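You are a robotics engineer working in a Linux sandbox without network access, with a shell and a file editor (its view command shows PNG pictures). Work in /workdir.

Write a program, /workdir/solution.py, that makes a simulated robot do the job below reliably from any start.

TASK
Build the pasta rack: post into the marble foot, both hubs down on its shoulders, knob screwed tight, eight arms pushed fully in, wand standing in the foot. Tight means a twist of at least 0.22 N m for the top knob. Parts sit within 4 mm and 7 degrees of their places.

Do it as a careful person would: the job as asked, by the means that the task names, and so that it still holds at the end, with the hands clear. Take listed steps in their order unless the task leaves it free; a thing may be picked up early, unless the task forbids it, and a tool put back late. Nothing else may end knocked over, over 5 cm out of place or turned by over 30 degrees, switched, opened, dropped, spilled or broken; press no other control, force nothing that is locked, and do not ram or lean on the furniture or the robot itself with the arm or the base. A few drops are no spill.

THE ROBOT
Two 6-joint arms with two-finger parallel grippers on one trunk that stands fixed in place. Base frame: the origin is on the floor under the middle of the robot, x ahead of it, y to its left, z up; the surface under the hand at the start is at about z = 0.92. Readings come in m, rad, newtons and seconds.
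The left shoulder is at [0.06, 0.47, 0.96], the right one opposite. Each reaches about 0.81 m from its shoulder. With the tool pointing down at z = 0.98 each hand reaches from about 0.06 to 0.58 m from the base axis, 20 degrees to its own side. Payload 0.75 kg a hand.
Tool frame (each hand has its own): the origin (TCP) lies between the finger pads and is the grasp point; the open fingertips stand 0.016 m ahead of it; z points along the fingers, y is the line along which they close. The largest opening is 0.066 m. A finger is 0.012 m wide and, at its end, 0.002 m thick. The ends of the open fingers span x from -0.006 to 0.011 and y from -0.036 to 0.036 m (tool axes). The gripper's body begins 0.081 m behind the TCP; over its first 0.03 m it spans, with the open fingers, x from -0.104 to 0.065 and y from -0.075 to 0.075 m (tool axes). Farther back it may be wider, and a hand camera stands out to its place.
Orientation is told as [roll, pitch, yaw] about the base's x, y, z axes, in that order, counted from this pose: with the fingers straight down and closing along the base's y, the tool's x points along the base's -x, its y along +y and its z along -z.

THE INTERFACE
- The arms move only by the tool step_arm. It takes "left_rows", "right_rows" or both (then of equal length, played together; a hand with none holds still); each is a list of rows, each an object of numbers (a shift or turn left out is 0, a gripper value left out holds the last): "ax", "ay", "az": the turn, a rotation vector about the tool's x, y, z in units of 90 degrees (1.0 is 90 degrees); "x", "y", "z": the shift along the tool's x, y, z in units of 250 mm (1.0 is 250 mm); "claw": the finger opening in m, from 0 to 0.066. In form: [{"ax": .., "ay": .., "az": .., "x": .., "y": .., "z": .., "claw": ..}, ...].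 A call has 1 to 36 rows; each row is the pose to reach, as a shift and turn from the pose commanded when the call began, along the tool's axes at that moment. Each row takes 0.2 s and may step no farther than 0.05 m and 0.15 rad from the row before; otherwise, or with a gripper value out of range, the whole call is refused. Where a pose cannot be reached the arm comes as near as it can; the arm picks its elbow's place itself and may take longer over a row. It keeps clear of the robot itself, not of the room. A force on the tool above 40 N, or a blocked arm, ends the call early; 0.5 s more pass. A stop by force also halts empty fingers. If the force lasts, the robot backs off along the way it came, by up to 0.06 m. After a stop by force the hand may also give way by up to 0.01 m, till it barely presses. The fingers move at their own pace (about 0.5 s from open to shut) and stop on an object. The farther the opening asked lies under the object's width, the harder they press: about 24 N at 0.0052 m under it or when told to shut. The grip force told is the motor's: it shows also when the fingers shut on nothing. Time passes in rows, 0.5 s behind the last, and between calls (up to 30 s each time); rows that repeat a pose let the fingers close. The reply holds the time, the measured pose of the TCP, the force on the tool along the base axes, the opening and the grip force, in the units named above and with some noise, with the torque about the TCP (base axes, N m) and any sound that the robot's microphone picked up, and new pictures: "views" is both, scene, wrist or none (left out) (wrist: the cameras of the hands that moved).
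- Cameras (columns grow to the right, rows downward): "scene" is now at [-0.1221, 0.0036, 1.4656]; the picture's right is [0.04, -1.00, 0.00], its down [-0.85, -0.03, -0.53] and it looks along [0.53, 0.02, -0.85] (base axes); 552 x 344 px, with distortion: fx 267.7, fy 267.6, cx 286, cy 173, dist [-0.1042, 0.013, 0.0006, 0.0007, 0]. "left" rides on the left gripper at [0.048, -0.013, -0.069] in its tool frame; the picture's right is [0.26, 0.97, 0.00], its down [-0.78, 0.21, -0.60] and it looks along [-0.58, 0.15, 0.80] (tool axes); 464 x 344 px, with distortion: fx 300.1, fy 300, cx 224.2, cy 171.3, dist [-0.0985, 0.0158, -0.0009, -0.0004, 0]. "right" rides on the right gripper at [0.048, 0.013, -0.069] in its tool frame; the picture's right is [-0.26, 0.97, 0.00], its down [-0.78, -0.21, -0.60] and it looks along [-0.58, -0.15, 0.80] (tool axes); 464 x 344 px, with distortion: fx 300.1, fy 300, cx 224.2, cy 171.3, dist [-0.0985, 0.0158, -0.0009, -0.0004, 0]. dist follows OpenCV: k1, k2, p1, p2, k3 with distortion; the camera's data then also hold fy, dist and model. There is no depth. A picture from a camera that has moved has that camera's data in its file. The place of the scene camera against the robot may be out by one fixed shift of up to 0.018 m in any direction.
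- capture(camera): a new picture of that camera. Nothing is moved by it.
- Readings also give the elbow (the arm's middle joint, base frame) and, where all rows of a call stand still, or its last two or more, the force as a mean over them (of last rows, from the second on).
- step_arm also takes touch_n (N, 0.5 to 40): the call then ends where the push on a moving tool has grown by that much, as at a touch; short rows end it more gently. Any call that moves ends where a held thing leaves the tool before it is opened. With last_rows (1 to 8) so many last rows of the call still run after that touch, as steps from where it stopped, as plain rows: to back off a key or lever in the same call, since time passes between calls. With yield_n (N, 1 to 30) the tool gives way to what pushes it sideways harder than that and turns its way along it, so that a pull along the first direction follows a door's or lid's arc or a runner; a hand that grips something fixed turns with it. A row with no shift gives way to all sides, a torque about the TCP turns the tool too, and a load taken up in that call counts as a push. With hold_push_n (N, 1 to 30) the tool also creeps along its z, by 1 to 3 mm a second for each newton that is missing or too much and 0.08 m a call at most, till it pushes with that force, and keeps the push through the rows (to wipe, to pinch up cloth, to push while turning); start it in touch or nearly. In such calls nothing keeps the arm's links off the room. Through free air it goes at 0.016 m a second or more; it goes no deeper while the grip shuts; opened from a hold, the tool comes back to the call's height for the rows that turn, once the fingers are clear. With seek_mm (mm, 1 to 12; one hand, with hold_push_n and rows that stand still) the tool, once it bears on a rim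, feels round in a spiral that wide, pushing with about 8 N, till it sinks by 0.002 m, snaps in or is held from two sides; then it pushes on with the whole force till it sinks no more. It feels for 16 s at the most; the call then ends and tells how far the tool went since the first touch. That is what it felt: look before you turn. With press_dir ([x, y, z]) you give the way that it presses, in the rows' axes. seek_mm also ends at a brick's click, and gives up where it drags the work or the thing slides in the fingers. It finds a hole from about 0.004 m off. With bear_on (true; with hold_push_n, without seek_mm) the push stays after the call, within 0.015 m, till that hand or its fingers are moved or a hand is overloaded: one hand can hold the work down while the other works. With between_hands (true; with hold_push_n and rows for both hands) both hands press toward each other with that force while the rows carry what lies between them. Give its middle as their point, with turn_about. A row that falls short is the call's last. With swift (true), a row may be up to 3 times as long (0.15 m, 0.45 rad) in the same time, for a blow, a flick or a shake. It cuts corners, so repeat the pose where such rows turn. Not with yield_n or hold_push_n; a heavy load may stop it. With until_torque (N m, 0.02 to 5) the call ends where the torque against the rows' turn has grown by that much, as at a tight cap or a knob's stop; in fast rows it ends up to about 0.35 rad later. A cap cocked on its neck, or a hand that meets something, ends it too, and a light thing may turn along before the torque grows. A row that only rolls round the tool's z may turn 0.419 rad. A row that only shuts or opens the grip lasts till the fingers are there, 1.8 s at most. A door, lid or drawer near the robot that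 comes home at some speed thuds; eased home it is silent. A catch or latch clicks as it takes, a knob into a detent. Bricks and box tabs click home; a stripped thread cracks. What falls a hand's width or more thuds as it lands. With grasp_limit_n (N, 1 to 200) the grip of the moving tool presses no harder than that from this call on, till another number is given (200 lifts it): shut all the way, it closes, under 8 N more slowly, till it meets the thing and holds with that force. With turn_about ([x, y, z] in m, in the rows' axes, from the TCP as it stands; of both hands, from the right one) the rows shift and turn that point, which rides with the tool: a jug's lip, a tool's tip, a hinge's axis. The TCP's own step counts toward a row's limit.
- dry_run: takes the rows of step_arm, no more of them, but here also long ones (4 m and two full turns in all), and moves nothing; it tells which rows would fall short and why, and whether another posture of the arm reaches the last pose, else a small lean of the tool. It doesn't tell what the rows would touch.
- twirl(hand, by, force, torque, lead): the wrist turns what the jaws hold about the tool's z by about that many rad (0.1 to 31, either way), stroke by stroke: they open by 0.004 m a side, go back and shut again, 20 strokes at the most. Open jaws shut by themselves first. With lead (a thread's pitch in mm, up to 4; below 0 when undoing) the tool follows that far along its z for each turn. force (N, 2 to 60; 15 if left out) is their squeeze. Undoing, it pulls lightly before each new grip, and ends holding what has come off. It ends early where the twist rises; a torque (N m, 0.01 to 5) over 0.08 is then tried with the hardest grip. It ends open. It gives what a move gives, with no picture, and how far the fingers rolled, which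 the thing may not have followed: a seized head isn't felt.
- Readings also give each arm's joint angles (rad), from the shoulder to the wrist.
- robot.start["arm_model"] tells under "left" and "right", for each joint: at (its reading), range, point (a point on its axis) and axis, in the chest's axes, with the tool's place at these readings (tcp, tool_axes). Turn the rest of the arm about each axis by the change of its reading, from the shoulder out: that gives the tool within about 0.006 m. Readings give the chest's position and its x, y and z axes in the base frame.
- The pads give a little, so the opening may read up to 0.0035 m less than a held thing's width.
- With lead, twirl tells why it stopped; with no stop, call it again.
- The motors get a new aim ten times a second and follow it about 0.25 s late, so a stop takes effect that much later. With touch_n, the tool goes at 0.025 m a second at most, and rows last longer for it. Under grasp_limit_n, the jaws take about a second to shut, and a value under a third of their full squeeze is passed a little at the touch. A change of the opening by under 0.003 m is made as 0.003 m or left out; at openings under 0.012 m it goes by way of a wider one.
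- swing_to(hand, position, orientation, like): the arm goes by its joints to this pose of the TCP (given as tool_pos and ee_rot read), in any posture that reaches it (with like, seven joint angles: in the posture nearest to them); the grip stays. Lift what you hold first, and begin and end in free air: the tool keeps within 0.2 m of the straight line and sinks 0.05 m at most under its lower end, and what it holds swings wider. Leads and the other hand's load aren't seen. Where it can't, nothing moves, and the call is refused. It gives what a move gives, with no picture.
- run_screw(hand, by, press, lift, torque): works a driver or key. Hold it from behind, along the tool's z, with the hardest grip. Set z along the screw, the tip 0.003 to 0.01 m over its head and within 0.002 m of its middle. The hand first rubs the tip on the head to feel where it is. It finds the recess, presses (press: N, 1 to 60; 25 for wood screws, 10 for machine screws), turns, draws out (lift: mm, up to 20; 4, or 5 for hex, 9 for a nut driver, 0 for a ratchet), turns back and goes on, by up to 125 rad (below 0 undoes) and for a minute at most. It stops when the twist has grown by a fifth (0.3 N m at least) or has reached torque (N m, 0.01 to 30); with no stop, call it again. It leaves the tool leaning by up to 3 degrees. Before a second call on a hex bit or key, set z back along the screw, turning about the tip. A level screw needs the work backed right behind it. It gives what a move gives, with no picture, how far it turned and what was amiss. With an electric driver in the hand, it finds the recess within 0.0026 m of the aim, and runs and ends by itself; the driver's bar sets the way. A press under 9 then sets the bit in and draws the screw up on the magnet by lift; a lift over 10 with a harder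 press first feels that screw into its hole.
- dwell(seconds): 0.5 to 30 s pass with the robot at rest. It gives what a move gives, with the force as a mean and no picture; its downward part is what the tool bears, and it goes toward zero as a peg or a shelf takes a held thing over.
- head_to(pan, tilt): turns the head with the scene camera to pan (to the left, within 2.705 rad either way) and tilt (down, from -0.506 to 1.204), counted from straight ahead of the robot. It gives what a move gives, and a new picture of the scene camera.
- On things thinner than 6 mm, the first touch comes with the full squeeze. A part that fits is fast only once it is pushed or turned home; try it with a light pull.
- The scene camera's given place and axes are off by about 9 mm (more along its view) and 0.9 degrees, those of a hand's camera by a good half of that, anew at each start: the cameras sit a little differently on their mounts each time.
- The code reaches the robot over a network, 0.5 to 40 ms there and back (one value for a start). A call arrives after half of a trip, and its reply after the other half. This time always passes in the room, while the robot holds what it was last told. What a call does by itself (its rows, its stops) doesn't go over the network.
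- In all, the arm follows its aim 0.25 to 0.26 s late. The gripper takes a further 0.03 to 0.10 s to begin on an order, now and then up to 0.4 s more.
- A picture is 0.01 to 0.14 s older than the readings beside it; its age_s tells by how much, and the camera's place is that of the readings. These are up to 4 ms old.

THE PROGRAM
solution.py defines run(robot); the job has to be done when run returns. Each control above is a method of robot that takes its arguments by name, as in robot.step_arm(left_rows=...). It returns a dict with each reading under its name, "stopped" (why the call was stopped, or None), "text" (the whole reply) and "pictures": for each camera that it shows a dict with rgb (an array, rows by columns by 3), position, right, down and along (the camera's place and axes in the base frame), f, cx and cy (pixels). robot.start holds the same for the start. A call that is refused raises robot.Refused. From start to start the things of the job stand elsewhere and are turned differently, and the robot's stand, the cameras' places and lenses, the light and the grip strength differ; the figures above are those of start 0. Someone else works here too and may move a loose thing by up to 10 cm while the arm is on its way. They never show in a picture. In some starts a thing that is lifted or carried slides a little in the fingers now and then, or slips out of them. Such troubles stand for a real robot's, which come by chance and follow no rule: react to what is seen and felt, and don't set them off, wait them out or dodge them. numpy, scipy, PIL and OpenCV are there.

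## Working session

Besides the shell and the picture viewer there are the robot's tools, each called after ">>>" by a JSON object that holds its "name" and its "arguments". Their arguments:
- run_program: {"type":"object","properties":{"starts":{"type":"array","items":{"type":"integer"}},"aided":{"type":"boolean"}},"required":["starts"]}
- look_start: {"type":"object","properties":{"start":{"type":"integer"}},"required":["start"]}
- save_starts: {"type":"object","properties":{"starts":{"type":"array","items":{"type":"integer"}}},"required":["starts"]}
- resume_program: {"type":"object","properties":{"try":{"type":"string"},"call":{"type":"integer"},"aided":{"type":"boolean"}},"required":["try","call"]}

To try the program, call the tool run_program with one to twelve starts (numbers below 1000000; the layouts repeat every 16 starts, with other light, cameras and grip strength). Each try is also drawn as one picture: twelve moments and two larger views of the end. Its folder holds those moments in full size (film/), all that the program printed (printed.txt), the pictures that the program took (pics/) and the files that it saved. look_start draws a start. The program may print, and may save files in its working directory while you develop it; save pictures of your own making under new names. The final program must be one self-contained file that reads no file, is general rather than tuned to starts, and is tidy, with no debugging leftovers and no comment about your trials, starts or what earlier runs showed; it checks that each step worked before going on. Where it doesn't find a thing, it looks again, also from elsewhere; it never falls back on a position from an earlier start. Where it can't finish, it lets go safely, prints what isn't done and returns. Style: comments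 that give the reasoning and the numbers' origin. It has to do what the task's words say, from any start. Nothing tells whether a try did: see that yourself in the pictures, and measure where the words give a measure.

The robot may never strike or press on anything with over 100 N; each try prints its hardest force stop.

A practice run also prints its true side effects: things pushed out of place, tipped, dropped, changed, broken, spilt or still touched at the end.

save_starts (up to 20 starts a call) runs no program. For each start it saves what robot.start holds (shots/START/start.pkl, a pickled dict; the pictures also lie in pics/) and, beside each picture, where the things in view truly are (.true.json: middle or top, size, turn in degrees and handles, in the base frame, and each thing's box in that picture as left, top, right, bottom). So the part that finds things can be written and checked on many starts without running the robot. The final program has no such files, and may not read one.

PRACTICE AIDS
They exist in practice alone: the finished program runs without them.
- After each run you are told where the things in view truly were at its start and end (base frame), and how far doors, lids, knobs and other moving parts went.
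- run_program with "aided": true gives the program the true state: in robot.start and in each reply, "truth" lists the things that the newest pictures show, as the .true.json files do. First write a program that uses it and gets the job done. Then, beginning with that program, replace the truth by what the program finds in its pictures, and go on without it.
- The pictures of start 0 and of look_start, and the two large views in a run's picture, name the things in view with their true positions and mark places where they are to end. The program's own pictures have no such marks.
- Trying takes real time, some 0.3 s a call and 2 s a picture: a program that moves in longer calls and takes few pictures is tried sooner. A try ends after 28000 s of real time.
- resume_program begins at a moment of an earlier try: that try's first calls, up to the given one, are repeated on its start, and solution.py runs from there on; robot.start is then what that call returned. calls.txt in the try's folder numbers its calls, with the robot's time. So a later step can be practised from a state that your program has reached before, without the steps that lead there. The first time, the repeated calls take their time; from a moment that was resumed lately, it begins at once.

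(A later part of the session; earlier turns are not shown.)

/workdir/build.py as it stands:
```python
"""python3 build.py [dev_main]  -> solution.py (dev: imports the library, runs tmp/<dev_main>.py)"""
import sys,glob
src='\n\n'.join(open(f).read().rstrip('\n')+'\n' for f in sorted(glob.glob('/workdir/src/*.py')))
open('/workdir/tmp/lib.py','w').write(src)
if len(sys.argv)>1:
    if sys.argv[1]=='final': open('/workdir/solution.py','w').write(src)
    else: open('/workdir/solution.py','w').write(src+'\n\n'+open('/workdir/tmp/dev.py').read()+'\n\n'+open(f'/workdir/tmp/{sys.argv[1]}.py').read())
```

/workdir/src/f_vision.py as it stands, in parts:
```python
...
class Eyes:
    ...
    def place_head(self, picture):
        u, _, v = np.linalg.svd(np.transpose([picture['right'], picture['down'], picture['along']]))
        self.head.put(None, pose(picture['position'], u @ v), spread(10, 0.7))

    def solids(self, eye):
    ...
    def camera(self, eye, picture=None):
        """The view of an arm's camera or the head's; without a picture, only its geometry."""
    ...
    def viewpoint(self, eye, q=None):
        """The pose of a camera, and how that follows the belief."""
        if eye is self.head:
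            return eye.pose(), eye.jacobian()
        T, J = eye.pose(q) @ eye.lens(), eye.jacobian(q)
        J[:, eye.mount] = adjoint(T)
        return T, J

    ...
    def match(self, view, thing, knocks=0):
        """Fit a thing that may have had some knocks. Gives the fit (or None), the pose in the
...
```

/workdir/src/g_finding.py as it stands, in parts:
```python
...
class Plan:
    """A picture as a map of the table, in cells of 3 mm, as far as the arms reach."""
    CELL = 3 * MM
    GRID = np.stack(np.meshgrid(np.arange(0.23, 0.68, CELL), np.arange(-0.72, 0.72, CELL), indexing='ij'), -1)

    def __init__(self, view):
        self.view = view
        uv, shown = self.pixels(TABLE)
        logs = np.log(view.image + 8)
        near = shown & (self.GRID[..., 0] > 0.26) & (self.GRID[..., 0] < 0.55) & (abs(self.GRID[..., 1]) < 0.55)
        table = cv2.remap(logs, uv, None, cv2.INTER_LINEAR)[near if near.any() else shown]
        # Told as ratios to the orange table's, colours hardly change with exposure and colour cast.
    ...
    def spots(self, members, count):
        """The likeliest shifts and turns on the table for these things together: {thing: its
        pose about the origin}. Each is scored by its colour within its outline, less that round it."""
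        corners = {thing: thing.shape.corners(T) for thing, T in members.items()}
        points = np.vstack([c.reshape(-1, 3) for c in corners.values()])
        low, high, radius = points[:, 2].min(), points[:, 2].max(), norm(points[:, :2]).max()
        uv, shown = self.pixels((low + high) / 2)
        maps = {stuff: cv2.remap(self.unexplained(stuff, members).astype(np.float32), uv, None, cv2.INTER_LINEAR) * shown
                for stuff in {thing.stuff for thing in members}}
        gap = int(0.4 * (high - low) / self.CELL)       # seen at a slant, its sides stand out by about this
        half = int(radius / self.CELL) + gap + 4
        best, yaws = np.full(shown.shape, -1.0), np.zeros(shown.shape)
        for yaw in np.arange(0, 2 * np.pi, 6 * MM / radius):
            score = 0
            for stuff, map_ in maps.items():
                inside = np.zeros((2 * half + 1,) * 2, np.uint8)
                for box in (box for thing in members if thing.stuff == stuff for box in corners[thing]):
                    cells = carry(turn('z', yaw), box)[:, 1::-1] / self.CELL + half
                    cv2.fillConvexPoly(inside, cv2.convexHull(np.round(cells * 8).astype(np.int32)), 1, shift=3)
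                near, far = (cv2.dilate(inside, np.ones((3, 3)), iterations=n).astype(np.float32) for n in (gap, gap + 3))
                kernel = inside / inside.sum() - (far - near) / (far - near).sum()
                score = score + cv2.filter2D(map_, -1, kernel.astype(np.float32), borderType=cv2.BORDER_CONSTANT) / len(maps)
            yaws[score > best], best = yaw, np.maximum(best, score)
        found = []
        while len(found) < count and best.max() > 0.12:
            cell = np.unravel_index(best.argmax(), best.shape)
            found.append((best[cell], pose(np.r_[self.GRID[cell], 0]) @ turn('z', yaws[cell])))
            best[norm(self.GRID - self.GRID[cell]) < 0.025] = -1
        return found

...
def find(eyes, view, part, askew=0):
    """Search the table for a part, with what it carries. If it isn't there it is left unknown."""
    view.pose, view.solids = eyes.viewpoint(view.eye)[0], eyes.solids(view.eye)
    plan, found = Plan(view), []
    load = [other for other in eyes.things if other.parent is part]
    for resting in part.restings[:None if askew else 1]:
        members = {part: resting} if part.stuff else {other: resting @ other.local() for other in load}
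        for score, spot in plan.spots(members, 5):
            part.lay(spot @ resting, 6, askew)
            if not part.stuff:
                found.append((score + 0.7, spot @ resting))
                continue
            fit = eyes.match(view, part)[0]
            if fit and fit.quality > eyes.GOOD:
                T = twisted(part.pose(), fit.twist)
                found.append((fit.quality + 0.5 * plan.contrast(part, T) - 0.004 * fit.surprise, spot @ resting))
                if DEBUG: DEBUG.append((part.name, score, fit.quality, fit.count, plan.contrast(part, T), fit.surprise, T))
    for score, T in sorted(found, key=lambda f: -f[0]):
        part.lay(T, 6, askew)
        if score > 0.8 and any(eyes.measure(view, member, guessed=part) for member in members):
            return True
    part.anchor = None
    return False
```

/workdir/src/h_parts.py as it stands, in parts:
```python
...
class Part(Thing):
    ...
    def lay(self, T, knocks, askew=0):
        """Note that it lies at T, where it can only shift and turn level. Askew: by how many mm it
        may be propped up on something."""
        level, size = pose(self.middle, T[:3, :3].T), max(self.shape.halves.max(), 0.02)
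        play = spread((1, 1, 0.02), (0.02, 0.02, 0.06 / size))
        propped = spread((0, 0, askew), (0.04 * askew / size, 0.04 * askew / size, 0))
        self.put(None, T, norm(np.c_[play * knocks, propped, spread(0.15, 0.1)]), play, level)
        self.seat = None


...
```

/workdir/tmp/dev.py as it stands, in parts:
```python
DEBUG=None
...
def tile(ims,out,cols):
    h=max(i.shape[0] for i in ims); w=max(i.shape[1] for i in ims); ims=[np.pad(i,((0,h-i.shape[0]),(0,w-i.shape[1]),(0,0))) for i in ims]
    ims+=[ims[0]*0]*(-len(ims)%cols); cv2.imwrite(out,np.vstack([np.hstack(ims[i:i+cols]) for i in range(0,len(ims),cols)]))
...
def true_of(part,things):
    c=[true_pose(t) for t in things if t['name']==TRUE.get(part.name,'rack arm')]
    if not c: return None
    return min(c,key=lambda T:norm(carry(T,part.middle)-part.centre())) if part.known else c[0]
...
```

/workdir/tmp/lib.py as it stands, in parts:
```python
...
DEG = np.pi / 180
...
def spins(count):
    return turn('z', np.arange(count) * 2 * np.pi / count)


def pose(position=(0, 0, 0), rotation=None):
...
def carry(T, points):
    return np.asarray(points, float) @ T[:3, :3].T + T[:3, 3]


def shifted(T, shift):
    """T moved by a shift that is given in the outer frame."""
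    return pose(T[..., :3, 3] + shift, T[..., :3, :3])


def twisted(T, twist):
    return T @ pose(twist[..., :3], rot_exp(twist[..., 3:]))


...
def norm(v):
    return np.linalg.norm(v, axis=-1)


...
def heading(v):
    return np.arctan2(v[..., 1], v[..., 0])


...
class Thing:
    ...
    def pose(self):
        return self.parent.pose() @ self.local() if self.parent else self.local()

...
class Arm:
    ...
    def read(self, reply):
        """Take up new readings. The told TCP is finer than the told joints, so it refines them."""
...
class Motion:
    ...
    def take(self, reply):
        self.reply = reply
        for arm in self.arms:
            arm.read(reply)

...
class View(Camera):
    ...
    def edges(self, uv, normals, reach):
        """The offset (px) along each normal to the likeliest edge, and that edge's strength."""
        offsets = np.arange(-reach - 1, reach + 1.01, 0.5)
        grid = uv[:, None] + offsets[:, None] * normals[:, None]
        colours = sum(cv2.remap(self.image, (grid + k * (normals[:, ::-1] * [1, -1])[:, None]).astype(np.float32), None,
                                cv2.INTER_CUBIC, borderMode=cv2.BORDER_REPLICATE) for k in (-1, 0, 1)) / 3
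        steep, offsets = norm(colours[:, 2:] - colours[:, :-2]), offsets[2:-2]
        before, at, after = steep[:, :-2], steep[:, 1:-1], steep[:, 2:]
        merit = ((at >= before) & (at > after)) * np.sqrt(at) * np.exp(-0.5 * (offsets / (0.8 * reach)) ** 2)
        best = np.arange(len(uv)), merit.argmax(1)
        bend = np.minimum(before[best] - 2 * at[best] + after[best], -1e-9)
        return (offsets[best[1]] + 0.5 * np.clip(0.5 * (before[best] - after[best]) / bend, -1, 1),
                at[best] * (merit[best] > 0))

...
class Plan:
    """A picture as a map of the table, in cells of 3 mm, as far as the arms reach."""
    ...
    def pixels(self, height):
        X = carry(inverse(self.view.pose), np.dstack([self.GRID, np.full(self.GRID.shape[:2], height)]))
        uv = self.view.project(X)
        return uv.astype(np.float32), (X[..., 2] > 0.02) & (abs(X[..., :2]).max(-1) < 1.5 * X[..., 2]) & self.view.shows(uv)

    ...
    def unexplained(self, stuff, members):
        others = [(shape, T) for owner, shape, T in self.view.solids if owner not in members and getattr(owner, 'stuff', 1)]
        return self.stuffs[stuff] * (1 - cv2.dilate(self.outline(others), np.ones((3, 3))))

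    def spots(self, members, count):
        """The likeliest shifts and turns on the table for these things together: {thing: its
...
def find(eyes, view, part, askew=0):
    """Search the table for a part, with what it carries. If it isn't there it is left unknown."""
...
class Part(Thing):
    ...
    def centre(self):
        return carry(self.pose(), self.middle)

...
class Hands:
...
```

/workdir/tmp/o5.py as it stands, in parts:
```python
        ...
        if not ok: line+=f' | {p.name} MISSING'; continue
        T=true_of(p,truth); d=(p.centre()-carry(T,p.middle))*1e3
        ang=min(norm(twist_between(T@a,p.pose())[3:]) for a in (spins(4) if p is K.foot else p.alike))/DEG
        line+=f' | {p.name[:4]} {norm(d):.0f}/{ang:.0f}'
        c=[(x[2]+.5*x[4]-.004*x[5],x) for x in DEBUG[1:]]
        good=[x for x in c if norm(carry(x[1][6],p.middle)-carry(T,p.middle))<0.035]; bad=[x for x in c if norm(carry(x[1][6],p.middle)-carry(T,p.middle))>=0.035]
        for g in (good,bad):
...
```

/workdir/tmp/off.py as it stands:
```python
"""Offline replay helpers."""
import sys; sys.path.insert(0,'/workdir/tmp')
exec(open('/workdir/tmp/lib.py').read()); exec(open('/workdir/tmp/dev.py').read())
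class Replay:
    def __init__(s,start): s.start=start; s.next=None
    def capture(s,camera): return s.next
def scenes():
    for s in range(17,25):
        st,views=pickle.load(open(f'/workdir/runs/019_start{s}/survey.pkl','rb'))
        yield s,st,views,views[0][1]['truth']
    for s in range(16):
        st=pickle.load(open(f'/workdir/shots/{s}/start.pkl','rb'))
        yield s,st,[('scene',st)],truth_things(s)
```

```bash
cd /workdir && sed -i 's/play = spread((1, 1, 0.02), (0.02, 0.02, 0.06 \/ size))/play = spread((1, 1, 0.002), (0.002, 0.002, 0.06 \/ size))/' src/h_parts.py && sed -i 's/spread(10, 0.7))/spread(12, 0.7))/' src/f_vision.py && python3 build.py && cat > tmp/o7.py <<'E'
exec(open('/workdir/tmp/off.py').read())
for s,st,views,truth in scenes():
    if s!=14: continue
    R=Replay(st); H=Hands(R); E=H.eyes; K=H.kit; r=views[0][1]; H.motion.take(r); E.place_head(r['pictures']['scene'])
    v=E.camera(E.head,r['pictures']['scene']); find(E,v,K.foot); v.pose, v.solids = E.viewpoint(v.eye)[0], E.solids(v.eye)
    P=Plan(v); print(carry(true_of(K.post,truth),K.post.middle))
    for sc,T in P.spots({K.post:K.post.restings[0]},5):
        K.post.lay(T@K.post.restings[0],6); f=E.match(v,K.post)[0]; print(sc,T[:2,3],heading(T[:3,0])/DEG,f and (f.quality,f.count))
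    cv2.imwrite('tmp/s1.png',np.hstack([v.raw[...,::-1],cv2.cvtColor((P.unexplained('pale',[K.post])*255).astype(np.uint8),cv2.COLOR_GRAY2BGR)]))
E
python3 tmp/o7.py
```

```text
[0.36 0.23 0.93]
0.9250845909118652 [ 0.25 -0.03] -89.98473305269754 (np.float64(0.4761040611513859), 112)
0.8758845329284668 [0.25 0.  ] 90.00508898243416 (np.float64(0.47135572013416743), 112)
0.8709297776222229 [0.25 0.08] 90.00508898243416 (np.float64(0.47700158082631294), 117)
0.8505955934524536 [0.25 0.34] -89.98473305269754 (np.float64(0.47334065342253573), 121)
0.8434744477272034 [0.25 0.03] 90.00508898243416 (np.float64(0.4653166190058635), 114)
```

View /workdir/tmp/s1.png

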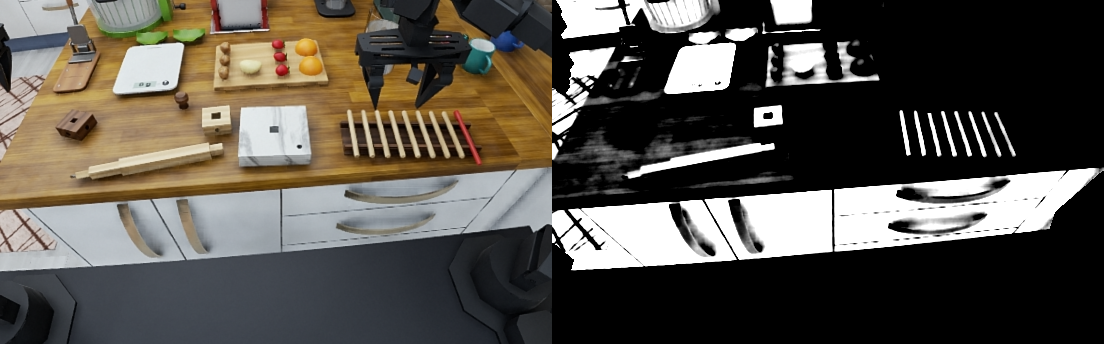

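```bash
cd /workdir && python3 - <<'E'
p='/workdir/src/g_finding.py'; s=open(p).read()
s=s.replace("np.arange(0.23, 0.68, CELL)","np.arange(0.2, 0.71, CELL)").replace("cv2.BORDER_CONSTANT","cv2.BORDER_REPLICATE")
s=s.replace("        found = []\n        while","        found = []\n        best[(self.GRID[..., 0] < 0.23) | (self.GRID[..., 0] > 0.68)] = -1\n        while")
s=s.replace('''        for score, spot in plan.spots(members, 5):
            part.lay(spot @ resting, 6, askew)
            if not part.stuff:
                found.append((score + 0.7, spot @ resting))
                continue
            fit = eyes.match(view, part)[0]
            if fit and fit.quality > eyes.GOOD:
                T = twisted(part.pose(), fit.twist)
                found.append((fit.quality + 0.5 * plan.contrast(part, T) - 0.004 * fit.surprise, spot @ resting))
                if DEBUG: DEBUG.append((part.name, score, fit.quality, fit.count, plan.contrast(part, T), fit.surprise, T))
''','''        for score, spot in plan.spots(members, 5):
            if not part.stuff:
                found.append((score + 0.7, spot @ resting))
                continue
            for T in spot @ spins(2) @ resting:
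                part.lay(T, 6, askew)
                fit = eyes.match(view, part)[0]
                if fit and fit.quality > eyes.GOOD:
                    contrast = plan.contrast(part, twisted(T, fit.twist))
                    found.append((fit.quality + 0.5 * contrast - 0.004 * fit.surprise, T))
                    if DEBUG: DEBUG.append((part.name, score, fit.quality, fit.count, contrast, fit.surprise, T))
''')
open(p,'w').write(s)
p='/workdir/tmp/o5.py'; s=open(p).read()
s=s.replace("T=true_of(p,truth); d=(p.centre()-carry(T,p.middle))*1e3","T=true_of(p,truth)\n        if p is K.foot: sh=p.centre()-T[:3,3]\n        T=shifted(T,sh); d=(p.centre()-carry(T,p.middle))*1e3")
s=s.replace("good=[x for x in c if norm(carry(x[1][6],p.middle)-carry(T,p.middle))<0.035]; bad=[x for x in c if norm(carry(x[1][6],p.middle)-carry(T,p.middle))>=0.035]","isg=lambda x:norm(carry(x[1][6],p.middle)-carry(T,p.middle))<0.03 and x[1][6][:3,2]@T[:3,2]>0; good=[x for x in c if isg(x)]; bad=[x for x in c if not isg(x)]")
open(p,'w').write(s)
E
python3 build.py; python3 tmp/o5.py
```

```text
17 | foot 0/1 +0.89,0.87 -0.83,0.87 holeOK 0.35,0.04 | post 6/1 +0.87,0.54 -0.88,0.54 rods 9 | rest 1/1 | pale 4/1 +0.94,0.62 -0.59,0.41 | dark 6/1 +0.83,0.43 -0.84,0.43 | knob 4/5 +0.90,0.75 -0.72,0.19 7s
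18 | foot 0/1 +0.86,0.68 -0.86,0.68 holeBAD 0.00,0.00 | post 5/1 +0.91,0.79 -0.91,0.79 rods 9 | rest 6/0 | pale 5/1 +0.89,0.43 | dark 2/0 +0.83,0.42 | knob 4/5 +0.95,0.57 -0.62,0.17 8s
19 | foot 0/1 +0.85,0.85 -0.80,0.85 holeBAD 0.01,0.00 | post 5/2 +0.88,0.62 -0.88,0.62 rods 9 | rest 7/1 | pale 4/1 +0.80,0.58 -0.62,0.31 | dark 2/1 +0.82,0.26 -0.85,0.29 | knob 3/7 +0.93,0.61 -0.58,0.33 8s
20 | foot 0/0 +0.85,0.94 -0.85,0.94 holeBAD 0.03,0.00 | post 4/1 +0.88,0.84 -0.88,0.83 rods 9 | rest 3/0 | pale 4/1 +0.92,0.53 | dark 3/1 +0.80,0.42 | knob 5/2 +0.89,0.72 -0.57,0.13 8s
21 | foot 0/0 +0.83,0.92 -0.86,0.92 holeOK 0.48,0.04 | post 2/0 +0.87,0.94 -0.87,0.94 rods 9 | rest 2/0 | pale 3/0 +0.89,0.80 | dark 2/0 +0.77,0.40 -0.77,0.40 | knob 3/4 +0.84,0.59 -0.56,0.01 8s
22 | foot 0/0 +0.88,0.94 -0.84,0.94 holeBAD 0.06,0.04 | post 4/1 +0.88,0.90 -0.87,0.90 rods 9 | rest 2/0 | pale 6/0 +0.85,0.75 | dark 4/1 +0.83,0.48 -0.73,-0.12 | knob 6/2 +0.83,0.41 -0.56,-0.06 8s
23 | foot 0/1 +0.80,0.84 -0.87,0.84 holeBAD 0.03,0.00 | post 3/0 +0.87,0.56 -0.88,0.56 rods 9 | rest 4/0 | pale 5/1 +0.83,0.61 -0.55,0.28 | dark 2/1 +0.84,0.39 -0.84,0.38 | knob 4/1 +0.92,0.51 -0.92,0.54 8s
24 | foot 0/0 +0.87,0.95 -0.86,0.95 holeOK 0.01,0.00 | post 7/0 +0.87,0.89 -0.87,0.89 rods 9 | rest 4/0 | pale 8/0 +0.90,0.73 -0.56,0.45 | dark 7/1 +0.82,0.14 -0.99,-0.32 | knob 10/4 +0.83,0.63 8s
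 0 | foot 0/1 +0.80,0.90 -0.86,0.90 holeBAD 0.00,-0.01 | post 6/1 +0.92,0.66 -0.91,0.66 rods 9 | rest 6/1 | pale 4/2 +0.88,0.60 | dark 2/0 +0.73,0.32 -0.72,0.32 | knob 8/1 +0.95,0.61 -0.91,-0.15 7s
 1 | foot 0/0 +0.85,0.93 -0.84,0.93 holeOK 0.05,-0.00 | post 2/0 +0.88,0.89 -0.88,0.89 rods 9 | rest 7/1 | pale 2/0 +0.88,0.71 -0.68,-0.08 | dark 2/0 +0.81,0.36 -0.81,0.38 | knob 1/0 +0.84,0.65 -0.60,-0.05 8s
 2 | foot 0/1 +0.83,0.95 holeOK 0.03,0.02 | post 6/1 +0.85,0.93 -0.85,0.93 rods 9 | rest 5/0 | pale 6/0 +0.84,0.46 -0.57,0.40 | dark 6/0 +0.78,0.46 -0.79,0.45 | knob 8/5 +0.82,0.63 8s
 3 | foot 0/0 +0.88,0.95 -0.81,0.95 holeBAD 0.02,0.00 | post 3/1 +0.89,0.90 -0.89,0.90 rods 9 | rest 1/1 | pale 4/0 +0.81,0.69 | dark 3/1 +0.77,0.39 -0.77,0.39 | knob 4/7 +0.81,0.61 -0.56,0.52 8s
 4 | foot 0/1 +0.85,0.96 -0.84,0.96 holeBAD 0.04,0.02 | post 7/1 +0.85,0.88 -0.85,0.88 rods 9 | rest 3/1 | pale 7/1 +0.92,0.62 -0.57,0.29 | dark 5/1 +0.77,0.24 -0.78,0.25 | knob 8/2 +0.73,0.57 -0.57,0.38 8s
 5 | foot 0/0 +0.77,0.95 -0.77,0.95 holeOK 0.06,0.01 | post 3/0 +0.86,0.96 -0.85,0.96 rods 9 | rest 2/0 | pale 2/0 +0.93,0.83 | dark 1/1 +0.79,0.42 -0.79,0.42 | knob 3/6 +0.79,0.56 -0.58,0.30 7s
 6 | foot 0/0 +0.88,0.90 -0.88,0.90 holeOK 0.45,0.06 | post 1/0 +0.93,0.73 -0.92,0.72 rods 9 | rest 1/0 | pale 1/1 +0.91,0.58 -0.56,0.27 | dark 1/0 +0.82,0.50 -0.82,0.50 | knob 1/7 +0.96,0.56 -0.56,0.13 7s
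 7 | foot 0/0 +0.87,0.90 -0.87,0.90 holeOK 0.24,0.02 | post 2/1 +0.90,0.71 -0.90,0.71 rods 9 | rest 3/1 | pale 1/0 +0.90,0.63 | dark 1/0 +0.85,0.34 -0.84,0.35 | knob 1/0 +0.94,0.52 -0.95,0.55 8s
 8 | foot 0/1 +0.89,0.88 holeOK 0.04,0.00 | post 4/0 +0.88,0.57 -0.88,0.57 rods 9 | rest 3/0 | pale 4/0 +0.81,0.55 | dark 2/0 +0.81,0.24 -0.81,0.24 | knob 5/1 +0.85,0.59 -0.60,0.25 7s
 9 | foot 0/0 +0.88,0.79 -0.87,0.79 holeOK 0.43,0.05 | post 4/1 +0.89,0.56 -0.90,0.56 rods 9 | rest 4/0 | pale 3/1 +0.88,0.57 | dark 4/0 +0.78,0.39 -0.77,0.35 | knob 5/4 +0.97,0.65 -0.65,0.14 7s
10 | foot 0/0 +0.83,0.85 -0.82,0.85 holeBAD 0.35,0.10 | post 1/1 +0.86,0.65 -0.86,0.65 rods 9 | rest 4/0 | pale 4/0 +0.89,0.58 | dark 1/0 +0.76,0.40 -0.74,0.39 | knob 2/1 +0.95,0.62 -0.95,0.62 8s
11 | foot 0/0 +0.86,0.52 -0.91,0.52 holeOK 0.60,0.03 | post 6/1 +0.92,0.58 -0.92,0.58 rods 8 | rest 41/1 | pale 15/1 +0.89,0.53 -0.64,0.11 | dark 15/2 +0.83,0.37 -0.83,0.37 | knob 12/1 +0.91,0.63 -0.56,0.09 8s
12 | foot 0/1 +0.84,0.88 -0.84,0.88 holeBAD 0.01,0.00 | post 4/0 +0.87,0.76 -0.87,0.76 rods 9 | rest 2/1 | pale 5/1 +0.91,0.56 -0.66,0.21 | dark 6/0 +0.81,0.47 -0.81,0.48 | knob 3/7 +0.91,0.64 -0.59,0.22 8s
13 | foot 0/1 +0.91,0.89 -0.90,0.88 holeBAD 0.03,0.02 | post 9/1 +0.91,0.73 -0.91,0.73 rods 9 | rest 11/1 | pale 8/2 +0.91,0.60 | dark 5/2 +0.88,0.41 -0.88,0.41 | knob 13/7 +0.98,0.61 8s
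14 | foot 0/0 +0.85,0.84 holeBAD 0.00,-0.00 | post 2/0 +0.90,0.49 -0.90,0.48 rods 9 | rest 2/0 | pale 1/0 +0.87,0.57 -0.59,0.25 | dark 2/1 +0.86,0.50 -0.83,0.53 | knob 3/2 +0.96,0.52 -0.96,0.52 9s
15 | foot 0/1 +0.84,0.96 -0.81,0.97 holeOK 0.02,-0.00 | post 1/0 +0.88,0.92 -0.88,0.92 rods 9 | rest 10/1 | pale 4/1 +0.84,0.65 -0.56,0.14 | dark 6/0 +0.74,0.33 | knob 6/0 +0.82,0.48 -0.56,0.04 8s
```

```bash
cd /workdir && cat > tmp/o4.py <<'E'
exec(open('/workdir/tmp/off.py').read())
ims=[]
for s,st,views,truth in scenes():
    if s not in (24,8,4,19,21): continue
    R=Replay(st); H=Hands(R); E=H.eyes; r=views[0][1]; H.motion.take(r); E.place_head(r['pictures']['scene'])
    v=E.camera(E.head,r['pictures']['scene']); P=Plan(v); uv,sh=P.pixels(0.935)
    cut=lambda m: cv2.resize(cv2.remap(m,uv,None,1)[::-1,::-1][:,60:300],None,fx=1.6,fy=1.6)
    g=lambda m: cv2.cvtColor(cut((np.clip(m,0,1)*255).astype(np.uint8)),cv2.COLOR_GRAY2BGR)
    ims+=[cut(v.raw[...,::-1].copy()),g(P.stuffs['dark'])]
    im=cv2.GaussianBlur(v.image,(0,0),0.7); L=np.log(im+8); tab=cv2.remap(L,uv,None,1)[20:115,60:420].reshape(-1,3); t=np.median(tab,0); D=L-t; r_,g_,b_=np.moveaxis(D,-1,0)
    ims.append(g(0.3+3*((r_-g_)+0.4*(b_-g_))))
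    ims.append(g(0.3+2*((r_-g_)+0.5*(b_-g_)-0.3*g_)))
tile(ims,'tmp/s1.png',4)
E
python3 tmp/o4.py
```

```text
(no output)
```

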